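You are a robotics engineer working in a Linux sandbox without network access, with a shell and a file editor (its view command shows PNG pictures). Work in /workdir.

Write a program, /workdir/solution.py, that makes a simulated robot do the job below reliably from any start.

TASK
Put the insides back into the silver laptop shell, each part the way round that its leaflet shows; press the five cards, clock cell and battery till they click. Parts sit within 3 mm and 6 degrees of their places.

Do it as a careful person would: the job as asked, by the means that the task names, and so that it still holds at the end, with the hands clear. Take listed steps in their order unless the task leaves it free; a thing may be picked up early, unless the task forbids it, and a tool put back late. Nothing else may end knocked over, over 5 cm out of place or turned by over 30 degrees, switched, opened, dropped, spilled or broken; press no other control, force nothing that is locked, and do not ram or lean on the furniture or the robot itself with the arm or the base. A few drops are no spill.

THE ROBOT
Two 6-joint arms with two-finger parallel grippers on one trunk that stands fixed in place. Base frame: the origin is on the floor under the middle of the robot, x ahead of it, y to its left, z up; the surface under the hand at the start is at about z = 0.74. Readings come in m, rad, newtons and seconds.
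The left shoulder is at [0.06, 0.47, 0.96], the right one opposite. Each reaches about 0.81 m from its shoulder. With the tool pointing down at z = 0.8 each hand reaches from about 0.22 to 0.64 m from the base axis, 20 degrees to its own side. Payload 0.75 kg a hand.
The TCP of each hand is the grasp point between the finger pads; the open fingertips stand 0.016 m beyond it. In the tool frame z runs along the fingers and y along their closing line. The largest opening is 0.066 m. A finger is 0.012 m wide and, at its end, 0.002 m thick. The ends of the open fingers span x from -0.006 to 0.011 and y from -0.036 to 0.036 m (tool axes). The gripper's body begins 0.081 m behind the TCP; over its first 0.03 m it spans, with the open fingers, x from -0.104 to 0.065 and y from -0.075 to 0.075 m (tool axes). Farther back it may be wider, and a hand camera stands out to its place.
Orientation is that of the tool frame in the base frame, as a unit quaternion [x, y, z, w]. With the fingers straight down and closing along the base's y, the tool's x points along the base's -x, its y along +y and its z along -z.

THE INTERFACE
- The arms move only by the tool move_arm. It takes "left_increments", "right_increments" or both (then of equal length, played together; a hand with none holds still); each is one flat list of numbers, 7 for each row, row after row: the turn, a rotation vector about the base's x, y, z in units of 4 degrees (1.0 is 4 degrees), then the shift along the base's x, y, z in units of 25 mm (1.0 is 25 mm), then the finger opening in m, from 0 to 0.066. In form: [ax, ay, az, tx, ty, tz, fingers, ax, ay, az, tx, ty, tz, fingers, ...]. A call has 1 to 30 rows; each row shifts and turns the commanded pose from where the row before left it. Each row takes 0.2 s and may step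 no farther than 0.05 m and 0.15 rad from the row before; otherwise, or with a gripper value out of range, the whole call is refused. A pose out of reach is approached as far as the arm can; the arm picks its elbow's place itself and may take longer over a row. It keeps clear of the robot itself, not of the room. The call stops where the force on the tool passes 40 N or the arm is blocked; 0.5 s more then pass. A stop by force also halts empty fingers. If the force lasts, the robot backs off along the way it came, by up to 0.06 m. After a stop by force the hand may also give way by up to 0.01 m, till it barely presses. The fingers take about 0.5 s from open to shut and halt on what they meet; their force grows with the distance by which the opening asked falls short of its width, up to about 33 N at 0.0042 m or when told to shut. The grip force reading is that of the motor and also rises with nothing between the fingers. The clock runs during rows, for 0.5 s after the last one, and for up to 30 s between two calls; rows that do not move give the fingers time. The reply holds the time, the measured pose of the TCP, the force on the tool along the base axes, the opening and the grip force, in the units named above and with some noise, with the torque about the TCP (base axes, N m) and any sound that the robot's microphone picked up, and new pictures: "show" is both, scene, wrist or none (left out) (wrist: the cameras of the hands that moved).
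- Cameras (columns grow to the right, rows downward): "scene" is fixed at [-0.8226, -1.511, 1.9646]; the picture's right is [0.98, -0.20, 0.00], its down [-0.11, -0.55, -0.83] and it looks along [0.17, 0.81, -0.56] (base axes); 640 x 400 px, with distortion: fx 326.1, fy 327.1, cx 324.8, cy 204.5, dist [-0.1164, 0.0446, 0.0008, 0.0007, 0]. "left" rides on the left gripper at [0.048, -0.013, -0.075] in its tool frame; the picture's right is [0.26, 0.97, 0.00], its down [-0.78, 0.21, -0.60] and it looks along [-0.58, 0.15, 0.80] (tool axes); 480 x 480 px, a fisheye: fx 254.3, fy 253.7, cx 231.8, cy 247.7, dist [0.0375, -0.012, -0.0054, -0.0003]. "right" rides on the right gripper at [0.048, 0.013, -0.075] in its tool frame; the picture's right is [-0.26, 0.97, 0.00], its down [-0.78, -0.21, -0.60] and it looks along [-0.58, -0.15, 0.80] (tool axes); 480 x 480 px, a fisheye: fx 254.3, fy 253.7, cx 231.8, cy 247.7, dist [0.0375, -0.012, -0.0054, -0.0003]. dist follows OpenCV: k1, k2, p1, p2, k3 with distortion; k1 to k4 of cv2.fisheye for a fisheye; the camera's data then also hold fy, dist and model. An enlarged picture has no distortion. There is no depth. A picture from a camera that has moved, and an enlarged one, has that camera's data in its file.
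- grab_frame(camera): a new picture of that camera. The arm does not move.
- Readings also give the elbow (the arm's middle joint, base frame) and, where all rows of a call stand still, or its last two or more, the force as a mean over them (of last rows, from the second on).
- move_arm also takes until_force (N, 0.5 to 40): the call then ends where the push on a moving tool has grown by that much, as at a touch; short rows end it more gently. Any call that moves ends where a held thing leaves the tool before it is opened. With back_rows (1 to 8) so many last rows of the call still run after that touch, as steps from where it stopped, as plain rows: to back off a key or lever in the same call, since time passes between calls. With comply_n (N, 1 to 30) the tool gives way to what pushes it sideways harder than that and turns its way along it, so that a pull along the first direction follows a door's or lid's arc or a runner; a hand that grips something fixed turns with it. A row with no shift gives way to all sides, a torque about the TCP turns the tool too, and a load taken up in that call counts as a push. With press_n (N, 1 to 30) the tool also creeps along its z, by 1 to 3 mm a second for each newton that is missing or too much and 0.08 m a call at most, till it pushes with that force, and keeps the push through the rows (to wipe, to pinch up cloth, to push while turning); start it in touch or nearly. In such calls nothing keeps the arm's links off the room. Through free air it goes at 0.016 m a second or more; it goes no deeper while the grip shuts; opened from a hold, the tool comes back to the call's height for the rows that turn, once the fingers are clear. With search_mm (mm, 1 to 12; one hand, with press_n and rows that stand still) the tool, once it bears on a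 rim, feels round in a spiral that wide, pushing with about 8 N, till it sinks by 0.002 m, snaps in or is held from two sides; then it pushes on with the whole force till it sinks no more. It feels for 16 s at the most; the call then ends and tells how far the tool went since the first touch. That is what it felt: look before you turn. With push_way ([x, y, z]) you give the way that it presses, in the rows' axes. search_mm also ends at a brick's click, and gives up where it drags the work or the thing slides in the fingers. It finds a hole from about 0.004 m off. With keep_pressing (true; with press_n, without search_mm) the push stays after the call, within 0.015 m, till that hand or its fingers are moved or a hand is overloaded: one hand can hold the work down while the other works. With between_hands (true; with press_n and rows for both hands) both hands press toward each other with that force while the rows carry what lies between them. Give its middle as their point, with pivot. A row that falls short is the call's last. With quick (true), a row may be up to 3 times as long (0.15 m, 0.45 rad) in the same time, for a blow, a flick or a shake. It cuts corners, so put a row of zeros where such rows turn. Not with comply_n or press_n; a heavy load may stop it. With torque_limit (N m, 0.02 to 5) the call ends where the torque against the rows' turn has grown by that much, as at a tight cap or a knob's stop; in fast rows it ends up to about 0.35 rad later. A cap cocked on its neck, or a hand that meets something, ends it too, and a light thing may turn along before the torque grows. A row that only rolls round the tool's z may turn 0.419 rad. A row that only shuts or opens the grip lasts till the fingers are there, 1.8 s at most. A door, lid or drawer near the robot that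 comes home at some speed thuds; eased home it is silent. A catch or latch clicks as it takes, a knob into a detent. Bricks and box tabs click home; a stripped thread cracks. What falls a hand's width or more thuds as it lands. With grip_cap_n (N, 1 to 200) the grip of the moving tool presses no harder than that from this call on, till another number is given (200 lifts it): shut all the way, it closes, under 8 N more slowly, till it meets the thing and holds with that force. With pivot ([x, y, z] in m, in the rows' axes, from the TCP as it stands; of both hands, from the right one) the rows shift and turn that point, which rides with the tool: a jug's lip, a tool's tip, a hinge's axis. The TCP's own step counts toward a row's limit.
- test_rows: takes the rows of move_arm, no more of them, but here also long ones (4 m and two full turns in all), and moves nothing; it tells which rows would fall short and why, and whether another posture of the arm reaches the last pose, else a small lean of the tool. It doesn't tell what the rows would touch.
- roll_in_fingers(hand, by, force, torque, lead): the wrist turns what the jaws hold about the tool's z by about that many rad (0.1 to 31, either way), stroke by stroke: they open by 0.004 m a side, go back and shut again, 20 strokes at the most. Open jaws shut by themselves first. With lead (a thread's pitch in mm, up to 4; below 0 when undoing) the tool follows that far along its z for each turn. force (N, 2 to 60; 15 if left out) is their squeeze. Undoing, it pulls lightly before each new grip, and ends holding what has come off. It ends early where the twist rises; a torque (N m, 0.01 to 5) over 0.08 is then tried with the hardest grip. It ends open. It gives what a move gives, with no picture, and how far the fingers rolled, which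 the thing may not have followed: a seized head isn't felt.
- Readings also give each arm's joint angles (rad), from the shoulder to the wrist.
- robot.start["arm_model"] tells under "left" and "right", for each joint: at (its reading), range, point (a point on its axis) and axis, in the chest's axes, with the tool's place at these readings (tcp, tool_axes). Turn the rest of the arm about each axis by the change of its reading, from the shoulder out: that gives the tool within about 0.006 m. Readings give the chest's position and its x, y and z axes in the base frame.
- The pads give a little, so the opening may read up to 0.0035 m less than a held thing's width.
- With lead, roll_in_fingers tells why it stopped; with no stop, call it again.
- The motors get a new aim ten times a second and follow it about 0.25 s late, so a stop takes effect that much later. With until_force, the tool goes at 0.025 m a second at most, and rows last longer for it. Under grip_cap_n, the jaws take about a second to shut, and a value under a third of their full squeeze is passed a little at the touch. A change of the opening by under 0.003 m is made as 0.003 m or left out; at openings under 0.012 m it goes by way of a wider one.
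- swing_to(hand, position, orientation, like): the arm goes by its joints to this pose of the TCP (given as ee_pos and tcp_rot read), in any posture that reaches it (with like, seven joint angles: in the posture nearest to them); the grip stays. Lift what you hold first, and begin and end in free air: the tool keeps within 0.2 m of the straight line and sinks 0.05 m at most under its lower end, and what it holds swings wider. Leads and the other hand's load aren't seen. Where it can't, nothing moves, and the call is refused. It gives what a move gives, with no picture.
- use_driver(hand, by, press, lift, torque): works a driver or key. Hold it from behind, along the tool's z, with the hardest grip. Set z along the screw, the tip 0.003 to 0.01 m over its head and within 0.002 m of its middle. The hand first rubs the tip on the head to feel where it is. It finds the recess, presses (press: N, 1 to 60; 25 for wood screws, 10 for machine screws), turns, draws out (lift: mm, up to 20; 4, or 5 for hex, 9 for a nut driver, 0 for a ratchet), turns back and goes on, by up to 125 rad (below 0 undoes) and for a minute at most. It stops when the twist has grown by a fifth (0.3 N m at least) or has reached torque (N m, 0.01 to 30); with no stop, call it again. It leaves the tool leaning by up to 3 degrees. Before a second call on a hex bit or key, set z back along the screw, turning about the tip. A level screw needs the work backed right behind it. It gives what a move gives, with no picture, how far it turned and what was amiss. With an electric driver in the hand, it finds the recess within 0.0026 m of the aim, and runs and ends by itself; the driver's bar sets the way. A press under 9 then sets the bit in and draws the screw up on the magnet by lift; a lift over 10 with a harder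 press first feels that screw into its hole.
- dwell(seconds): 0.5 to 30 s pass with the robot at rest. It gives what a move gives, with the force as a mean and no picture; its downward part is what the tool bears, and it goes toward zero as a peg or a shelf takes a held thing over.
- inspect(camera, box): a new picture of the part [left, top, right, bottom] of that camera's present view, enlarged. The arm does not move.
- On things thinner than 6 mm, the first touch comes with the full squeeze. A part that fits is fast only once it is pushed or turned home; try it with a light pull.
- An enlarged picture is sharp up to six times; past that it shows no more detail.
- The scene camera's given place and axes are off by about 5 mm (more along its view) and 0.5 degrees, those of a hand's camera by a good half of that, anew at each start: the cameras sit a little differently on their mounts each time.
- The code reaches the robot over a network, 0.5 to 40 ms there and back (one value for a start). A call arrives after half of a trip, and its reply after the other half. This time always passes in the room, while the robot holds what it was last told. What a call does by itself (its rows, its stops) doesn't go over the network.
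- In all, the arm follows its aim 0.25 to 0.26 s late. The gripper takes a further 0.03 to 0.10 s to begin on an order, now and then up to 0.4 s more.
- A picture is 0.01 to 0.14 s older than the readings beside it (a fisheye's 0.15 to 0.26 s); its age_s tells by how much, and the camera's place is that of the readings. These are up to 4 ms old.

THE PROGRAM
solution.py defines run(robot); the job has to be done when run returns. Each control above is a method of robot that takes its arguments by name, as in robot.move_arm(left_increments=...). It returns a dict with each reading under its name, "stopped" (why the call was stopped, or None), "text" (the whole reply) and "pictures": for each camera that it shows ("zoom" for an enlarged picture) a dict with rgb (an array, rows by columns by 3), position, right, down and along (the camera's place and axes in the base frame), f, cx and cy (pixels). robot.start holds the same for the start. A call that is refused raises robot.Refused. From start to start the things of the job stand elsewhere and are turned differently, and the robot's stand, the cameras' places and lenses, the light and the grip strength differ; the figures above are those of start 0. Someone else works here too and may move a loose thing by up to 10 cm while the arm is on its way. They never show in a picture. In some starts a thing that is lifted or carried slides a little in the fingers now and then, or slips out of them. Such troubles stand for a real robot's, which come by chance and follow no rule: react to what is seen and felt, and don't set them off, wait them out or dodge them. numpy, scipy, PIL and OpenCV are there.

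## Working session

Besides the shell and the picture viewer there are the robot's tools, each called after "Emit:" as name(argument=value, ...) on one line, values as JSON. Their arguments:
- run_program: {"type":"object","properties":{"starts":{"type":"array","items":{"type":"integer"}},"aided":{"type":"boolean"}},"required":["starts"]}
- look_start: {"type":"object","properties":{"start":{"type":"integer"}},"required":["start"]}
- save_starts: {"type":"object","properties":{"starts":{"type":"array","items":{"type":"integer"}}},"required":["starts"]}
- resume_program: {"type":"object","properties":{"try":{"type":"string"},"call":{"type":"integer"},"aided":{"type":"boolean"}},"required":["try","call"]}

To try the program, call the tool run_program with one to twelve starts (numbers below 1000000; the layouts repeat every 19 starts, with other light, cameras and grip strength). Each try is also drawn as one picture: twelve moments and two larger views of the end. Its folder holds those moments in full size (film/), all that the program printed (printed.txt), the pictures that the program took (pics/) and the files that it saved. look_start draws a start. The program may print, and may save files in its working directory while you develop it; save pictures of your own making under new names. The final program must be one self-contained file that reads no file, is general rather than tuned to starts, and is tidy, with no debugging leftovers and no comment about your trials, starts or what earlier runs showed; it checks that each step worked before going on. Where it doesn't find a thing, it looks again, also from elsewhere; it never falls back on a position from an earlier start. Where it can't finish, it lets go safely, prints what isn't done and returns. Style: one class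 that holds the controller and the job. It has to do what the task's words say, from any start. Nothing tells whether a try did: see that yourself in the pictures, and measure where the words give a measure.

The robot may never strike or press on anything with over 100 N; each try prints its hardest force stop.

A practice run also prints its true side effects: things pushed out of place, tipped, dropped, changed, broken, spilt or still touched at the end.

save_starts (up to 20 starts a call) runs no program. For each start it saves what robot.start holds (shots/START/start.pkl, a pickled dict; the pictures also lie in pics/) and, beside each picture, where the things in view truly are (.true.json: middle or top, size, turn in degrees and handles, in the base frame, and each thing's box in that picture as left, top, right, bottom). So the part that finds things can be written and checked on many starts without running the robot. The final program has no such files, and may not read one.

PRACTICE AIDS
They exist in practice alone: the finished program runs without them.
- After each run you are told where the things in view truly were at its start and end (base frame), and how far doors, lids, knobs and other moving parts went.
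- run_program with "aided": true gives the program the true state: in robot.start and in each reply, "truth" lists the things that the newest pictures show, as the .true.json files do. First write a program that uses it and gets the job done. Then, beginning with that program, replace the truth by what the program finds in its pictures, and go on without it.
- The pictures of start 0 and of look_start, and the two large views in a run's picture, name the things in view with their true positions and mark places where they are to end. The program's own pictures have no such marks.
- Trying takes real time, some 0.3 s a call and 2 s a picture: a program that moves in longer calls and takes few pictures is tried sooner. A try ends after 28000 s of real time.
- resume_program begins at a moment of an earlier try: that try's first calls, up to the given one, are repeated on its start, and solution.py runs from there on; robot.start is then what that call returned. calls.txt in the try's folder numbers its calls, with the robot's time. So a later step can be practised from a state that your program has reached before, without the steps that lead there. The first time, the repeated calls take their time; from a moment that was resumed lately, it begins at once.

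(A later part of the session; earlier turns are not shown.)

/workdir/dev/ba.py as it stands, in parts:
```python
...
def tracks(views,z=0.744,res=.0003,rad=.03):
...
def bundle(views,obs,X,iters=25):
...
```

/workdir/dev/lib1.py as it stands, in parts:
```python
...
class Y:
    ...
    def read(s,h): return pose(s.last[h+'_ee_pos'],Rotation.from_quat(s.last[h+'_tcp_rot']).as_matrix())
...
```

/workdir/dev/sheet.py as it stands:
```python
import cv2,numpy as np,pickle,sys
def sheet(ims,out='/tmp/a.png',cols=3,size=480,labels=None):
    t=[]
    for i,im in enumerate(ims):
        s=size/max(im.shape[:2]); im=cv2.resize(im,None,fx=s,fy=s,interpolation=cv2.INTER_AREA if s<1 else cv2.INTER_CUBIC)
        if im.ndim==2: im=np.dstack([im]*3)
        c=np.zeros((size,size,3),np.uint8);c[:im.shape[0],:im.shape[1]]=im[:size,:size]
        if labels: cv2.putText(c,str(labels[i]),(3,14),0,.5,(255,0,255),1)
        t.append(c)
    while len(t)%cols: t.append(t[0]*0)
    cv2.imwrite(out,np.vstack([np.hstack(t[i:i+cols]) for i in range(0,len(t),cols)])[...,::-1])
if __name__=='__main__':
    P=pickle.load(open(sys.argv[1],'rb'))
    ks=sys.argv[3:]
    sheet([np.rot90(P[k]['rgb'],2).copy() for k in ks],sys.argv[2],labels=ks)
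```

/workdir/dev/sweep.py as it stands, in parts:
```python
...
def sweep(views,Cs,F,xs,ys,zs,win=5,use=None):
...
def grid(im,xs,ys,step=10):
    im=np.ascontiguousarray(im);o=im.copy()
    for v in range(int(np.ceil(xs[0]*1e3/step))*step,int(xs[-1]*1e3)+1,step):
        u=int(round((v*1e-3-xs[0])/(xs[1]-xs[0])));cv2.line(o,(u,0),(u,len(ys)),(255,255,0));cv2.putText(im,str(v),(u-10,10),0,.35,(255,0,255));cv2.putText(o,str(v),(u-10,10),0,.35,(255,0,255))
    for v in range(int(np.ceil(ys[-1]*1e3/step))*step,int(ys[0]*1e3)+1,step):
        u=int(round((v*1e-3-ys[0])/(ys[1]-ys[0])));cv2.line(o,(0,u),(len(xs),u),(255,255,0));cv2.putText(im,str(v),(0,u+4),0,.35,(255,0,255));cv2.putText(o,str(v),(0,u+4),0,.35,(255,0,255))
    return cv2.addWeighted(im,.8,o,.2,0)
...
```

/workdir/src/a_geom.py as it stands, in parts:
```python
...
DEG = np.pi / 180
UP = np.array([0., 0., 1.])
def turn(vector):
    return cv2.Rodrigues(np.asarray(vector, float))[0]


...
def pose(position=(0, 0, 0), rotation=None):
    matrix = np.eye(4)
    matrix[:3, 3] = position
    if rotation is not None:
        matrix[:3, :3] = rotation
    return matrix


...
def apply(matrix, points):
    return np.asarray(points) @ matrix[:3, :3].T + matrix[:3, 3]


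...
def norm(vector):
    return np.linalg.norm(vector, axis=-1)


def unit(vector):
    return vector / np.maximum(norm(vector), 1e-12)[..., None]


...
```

View /tmp/leaf.png

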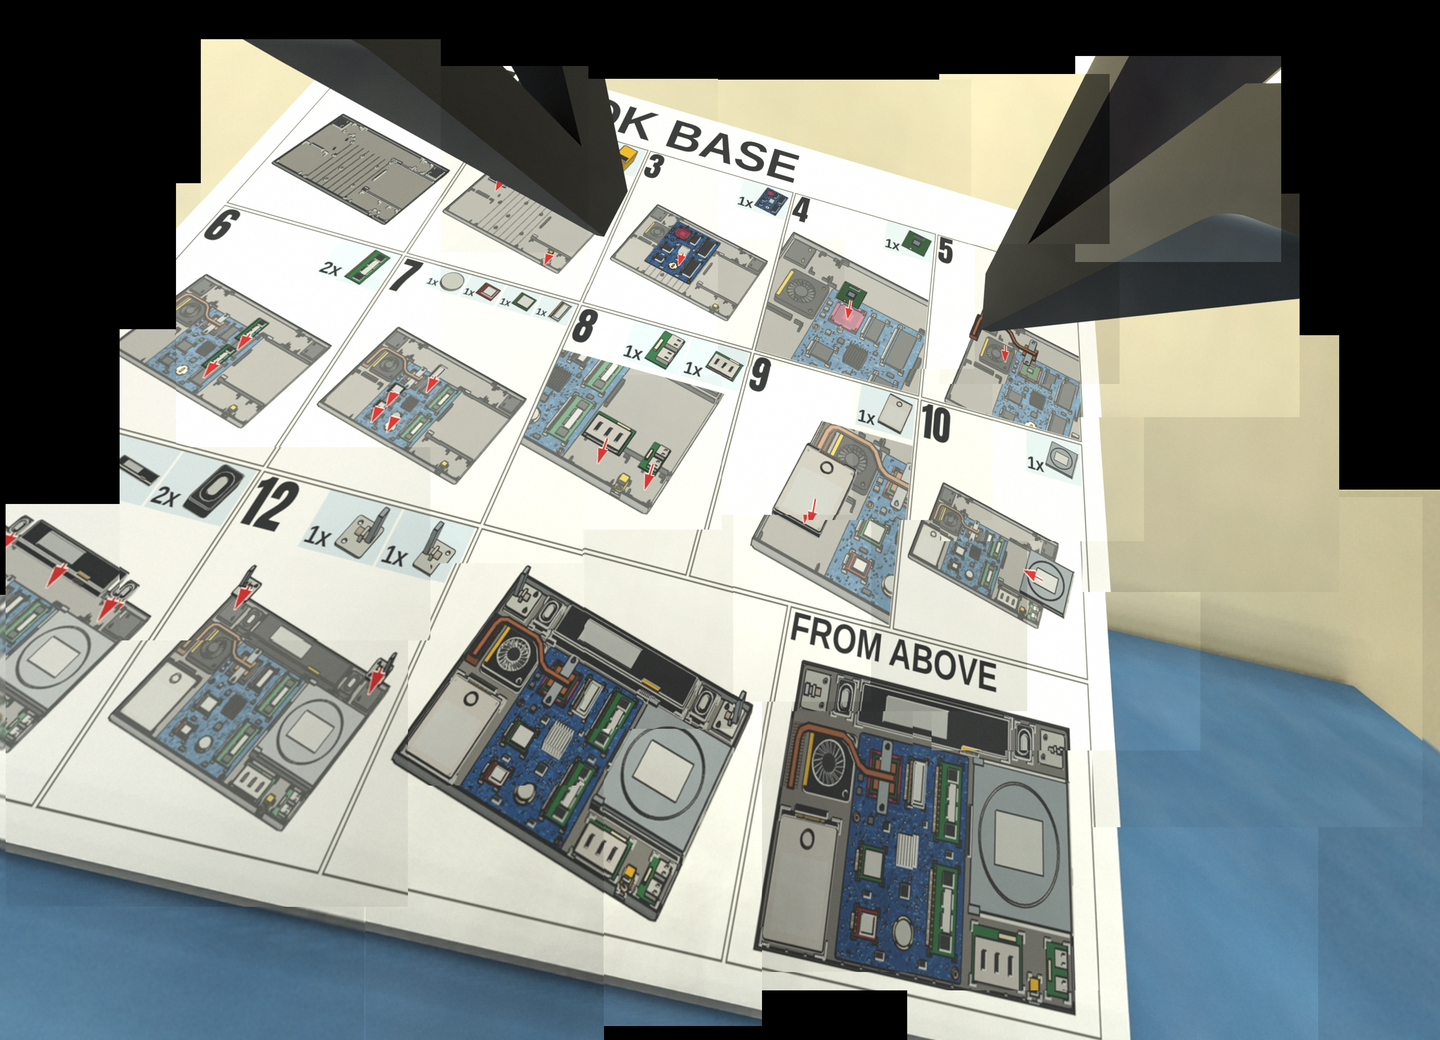

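View /tmp/shell_views.png

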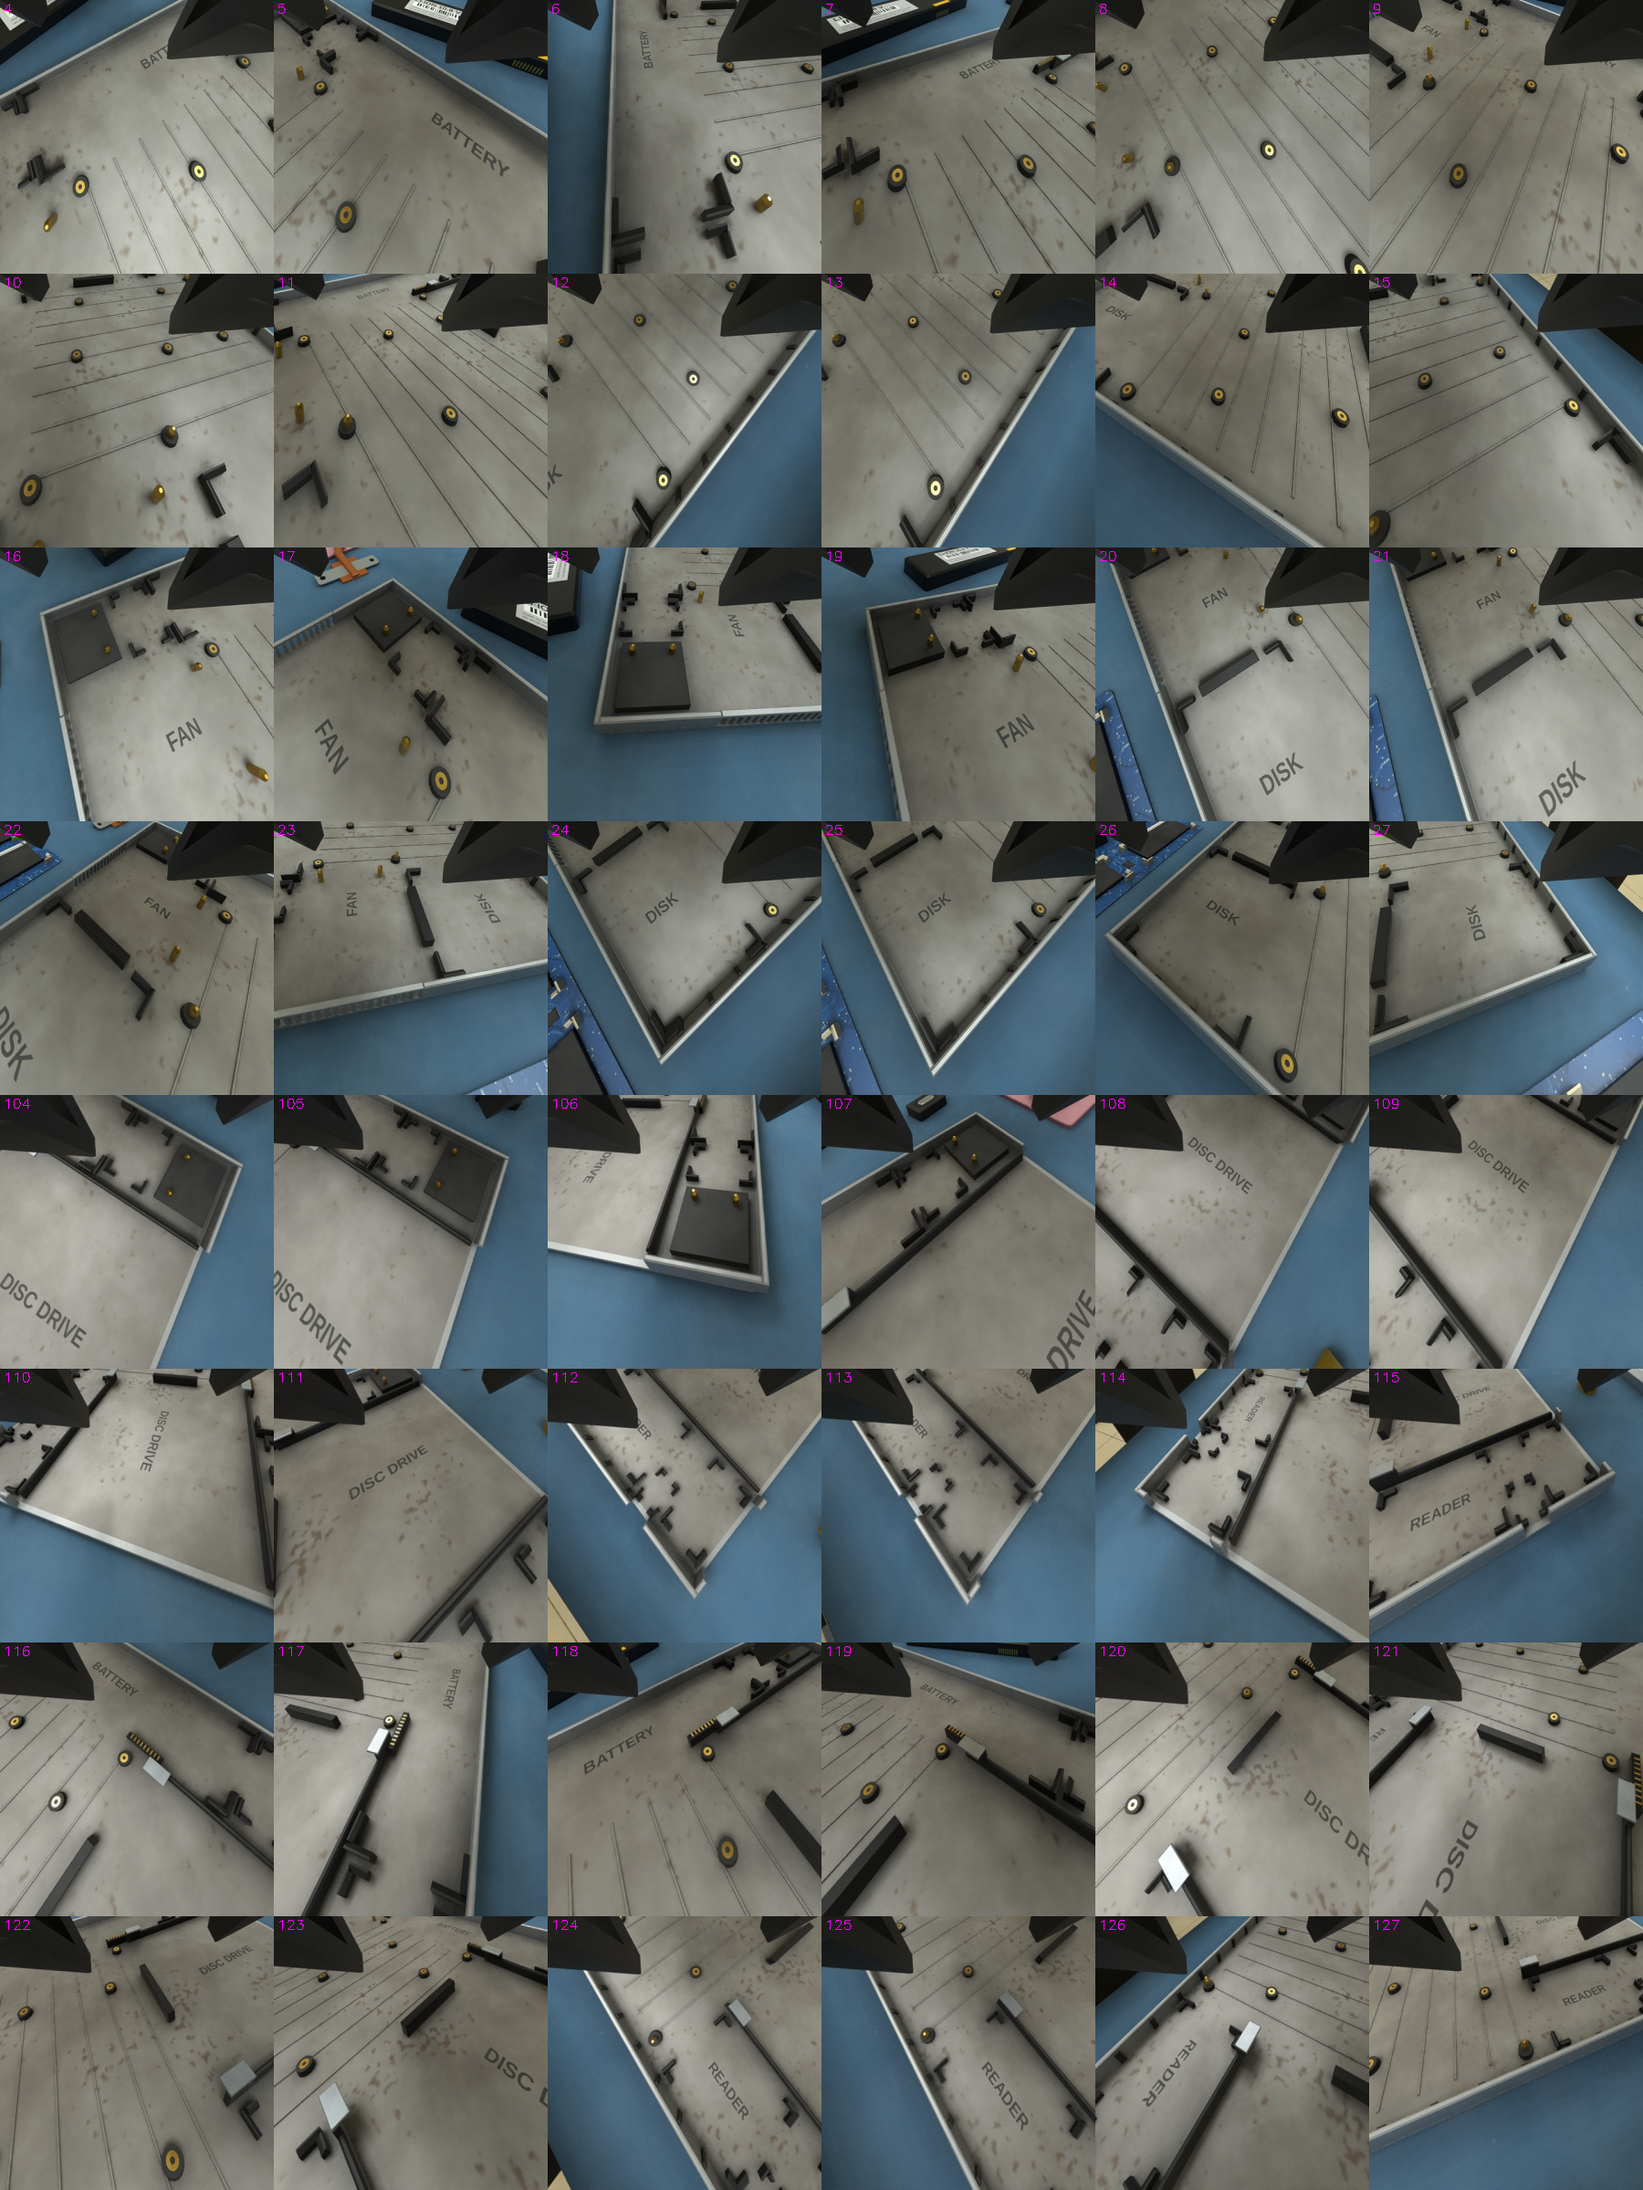

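```bash
cd /workdir; cat > /tmp/ba2.py <<'E'
import sys,pickle;sys.path.insert(0,'dev')
import ba
from sweep import *
D=sum([pickle.load(open('runs/%s/D.pkl'%r,'rb')) for r in('028_start3','030_start3')],[])
I=[i for i,d in enumerate(D) if 'shell' in d['t']['name']]
views=[]
for i in I:
    p=dict(D[i]['p']);C=D[i]['C'];p.update(position=C[:3,3],right=C[:3,0],down=C[:3,1],along=C[:3,2]);views.append(p)
obs,X=tracks(views,z=.742,res=.00025,rad=.012);print(len(X),len(obs))
Cs,X,e=bundle(views,obs,X)
pickle.dump((I,Cs,X,obs,e),open('dev/shell_ba.pkl','wb'))
for i,C in zip(I,Cs): print(i,np.round((C-D[i]['C'])[:3,3]*1e3,1),end='; ')
print(np.percentile(X[:,2],[10,50,90]))
E
time python3 /tmp/ba2.py
```

```text
2626 11129
median err 0.16916214235957835 obs [256 223 258 253 296 286 255 250 111 125 160 150 241 185 205 220 258 268
 253 239 186 178 171 133 114 110  67 113 263 255 189 243 238 225 223 259
 172 164 154 198 312 279 281 283 355 332 310 211]
4 [ 4.1 -2.6  1.1]; 5 [ 9.3 -1.7  1.4]; 6 [0.8 3.3 1.7]; 7 [ 1.9 -1.7  1.6]; 8 [ 1.8 -2.4  0.7]; 9 [ 7.3 -2.1  1.4]; 10 [-0.3  3.3  2.6]; 11 [ 0.3 -1.8  0.9]; 12 [ 1.1 -2.5  0.2]; 13 [ 0.8 -2.2  1.5]; 14 [ 5.8 -2.5  1. ]; 15 [-1.5  4.   1.4]; 16 [ 3.2 -1.3  0.7]; 17 [8.3 0.2 1.3]; 18 [-0.8  4.3  1.4]; 19 [ 1.5 -0.8  1.6]; 20 [ 2.4 -1.3  0.2]; 21 [ 1.8 -1.2  0.6]; 22 [ 6.8 -0.3  1.4]; 23 [-1.7  4.8  1.6]; 24 [ 0.5 -1.1  0.3]; 25 [-0.2 -1.1  0.6]; 26 [ 5.1 -0.8  1. ]; 27 [-3.1  5.3  1. ]; 104 [-0.2  1.3 -3.4]; 105 [-0.9  0.5 -2.6]; 106 [ 0.3 -0.6 -4.2]; 107 [-2.1  0.7 -3.1]; 108 [-1.7  0.6 -2.8]; 109 [-1.6  0.2 -2.3]; 110 [-1.1 -1.  -2.7]; 111 [-3.4 -0.2 -2.4]; 112 [-3.2 -0.7 -2.2]; 113 [-2.6 -1.4 -2.2]; 114 [-1.6 -2.  -2.8]; 115 [-4.3 -2.  -1.8]; 116 [-1.5  1.8 -3.2]; 117 [ 0.1  1.1 -3.6]; 118 [-2.9  2.  -3.1]; 119 [-2.2  0.5 -3.4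]; 120 [-3.   0.4 -2.5]; 121 [-1.4  0.3 -3.4]; 122 [-4.2  0.6 -2.7]; 123 [-3.3 -0.9 -2.8]; 124 [-3.6  0.9 -2.5]; 125 [-3.4  0.7 -1.7]; 126 [-2.3 -0.1 -2.8]; 127 [-4.9 -0.3 -1.7]; [0.74191731 0.74232064 0.74298526]
real	0m11.503s
user	0m13.614s
sys	0m1.015s
```

```bash
cd /workdir; cat > dev/shm.py <<'E'
import sys,pickle;sys.path.insert(0,'dev')
from sweep import *
exec(open('src/a_geom.py').read())
D=sum([pickle.load(open('runs/%s/D.pkl'%r,'rb')) for r in('028_start3','030_start3')],[])
I,Cs,X,obs,e=pickle.load(open('dev/shell_ba.pkl','rb'))
m=np.ones(len(X),bool)
for k in range(8):
    A=np.c_[X[:,:2]-[.363,0],np.ones(len(X))];c=np.linalg.lstsq(A[m],X[m,2],rcond=None)[0];r=X[:,2]-A@c;m=abs(r)<max(.0002,2*np.median(abs(r[m]))*1.5)
n=unit(np.array([-c[0],-c[1],1]))
F=pose([.363,0.001,c[2]-.002],turn(np.cross(UP,n))@turn(UP*-93*DEG))
views=[D[i]['p'] for i in I]
if __name__=='__main__':
    print(c,m.mean(),r[m].std())
    xs=np.arange(-.195,.195,.00025);ys=np.arange(.13,-.13,-.00025)
    F2=F@pose([0,0,.002])
    im,H=sweep(views,Cs,F2,xs[::1],ys[::1],np.array([0,.002,.004,.005,.006,.007,.008,.009,.010,.011,.012,.013,.014,.015,.016,.017]),win=5)
    pickle.dump((im,H,xs,ys),open('/tmp/sw.pkl','wb'))
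    cv2.imwrite('/tmp/a.png',grid(np.clip(im*1.3,0,255).astype(np.uint8),xs,ys,20)[...,::-1])
E
time python3 dev/shm.py
```

```text
bash:  3535 Killed                     python3 dev/shm.py

real	1m29.812s
user	1m7.391s
sys	0m20.675s
```

```bash
cd /workdir; cat > /tmp/sw2.py <<'E'
import sys;sys.path.insert(0,'dev')
from shm import *
print(c,m.mean(),r[m].std())
xs=np.arange(-780,780)*.00025;ys=-np.arange(-520,520)*.00025
F2=F@pose([0,0,.002])
im=np.zeros((len(ys),len(xs),3),np.uint8);H=np.zeros((len(ys),len(xs)))
for i in range(0,len(ys),260):
  for j in range(0,len(xs),260):
    x=xs[j:j+260];y=ys[i:i+260];P=apply(F2,[x.mean(),y.mean(),0])
    o=np.argsort([norm(D[k]['P'][:2]-P[:2]) for k in I])[:12]
    im[i:i+260,j:j+260],H[i:i+260,j:j+260]=sweep([views[k] for k in o],[Cs[k] for k in o],F2,x,y,np.array([0,2,3,4,5,6,7,8,9,10,11,12,13,14,15,16,17])*1e-3,win=5)
pickle.dump((im,H,xs,ys),open('/tmp/sw.pkl','wb'))
cv2.imwrite('/tmp/a.png',grid(np.clip(im*1.3,0,255).astype(np.uint8),xs,ys,20)[...,::-1])
E
time python3 /tmp/sw2.py
```

```text
[-5.91020088e-04  3.18495518e-04  7.42310501e-01] 0.6180502665651181 8.748891784299922e-05
real	0m25.391s
user	0m24.139s
sys	0m0.574s
```

View /tmp/a.png

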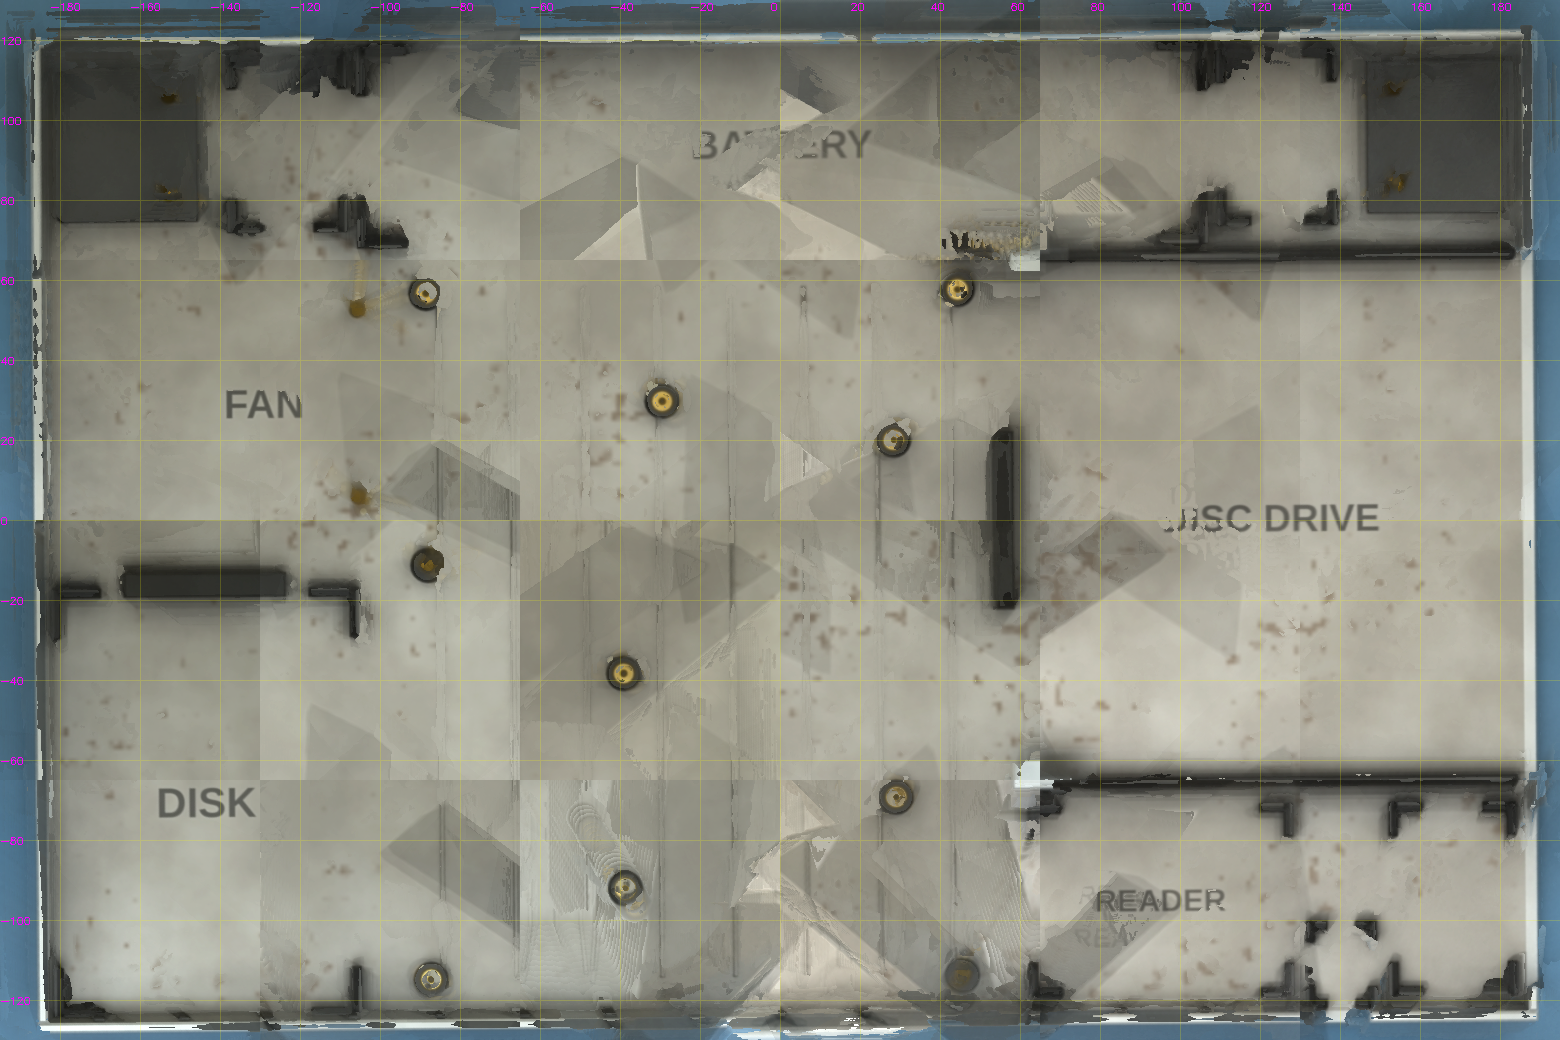

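```bash
cd /workdir; cat > dev/dpick.py <<'E'
import sys,pickle;sys.path.insert(0,'dev')
from sheet import *
D=sum([pickle.load(open('runs/%s/D.pkl'%r,'rb')) for r in('028_start3','030_start3')],[])
I=[int(a) for a in sys.argv[3:]]
sheet([np.rot90((255*(D[i]['p']['rgb']/255)**.6).astype(np.uint8),2).copy() for i in I],cols=int(sys.argv[1]),size=int(sys.argv[2]),labels=I)
E
python3 dev/dpick.py 3 640 18 106 115 114 121 23
```

```text
(no output)
```

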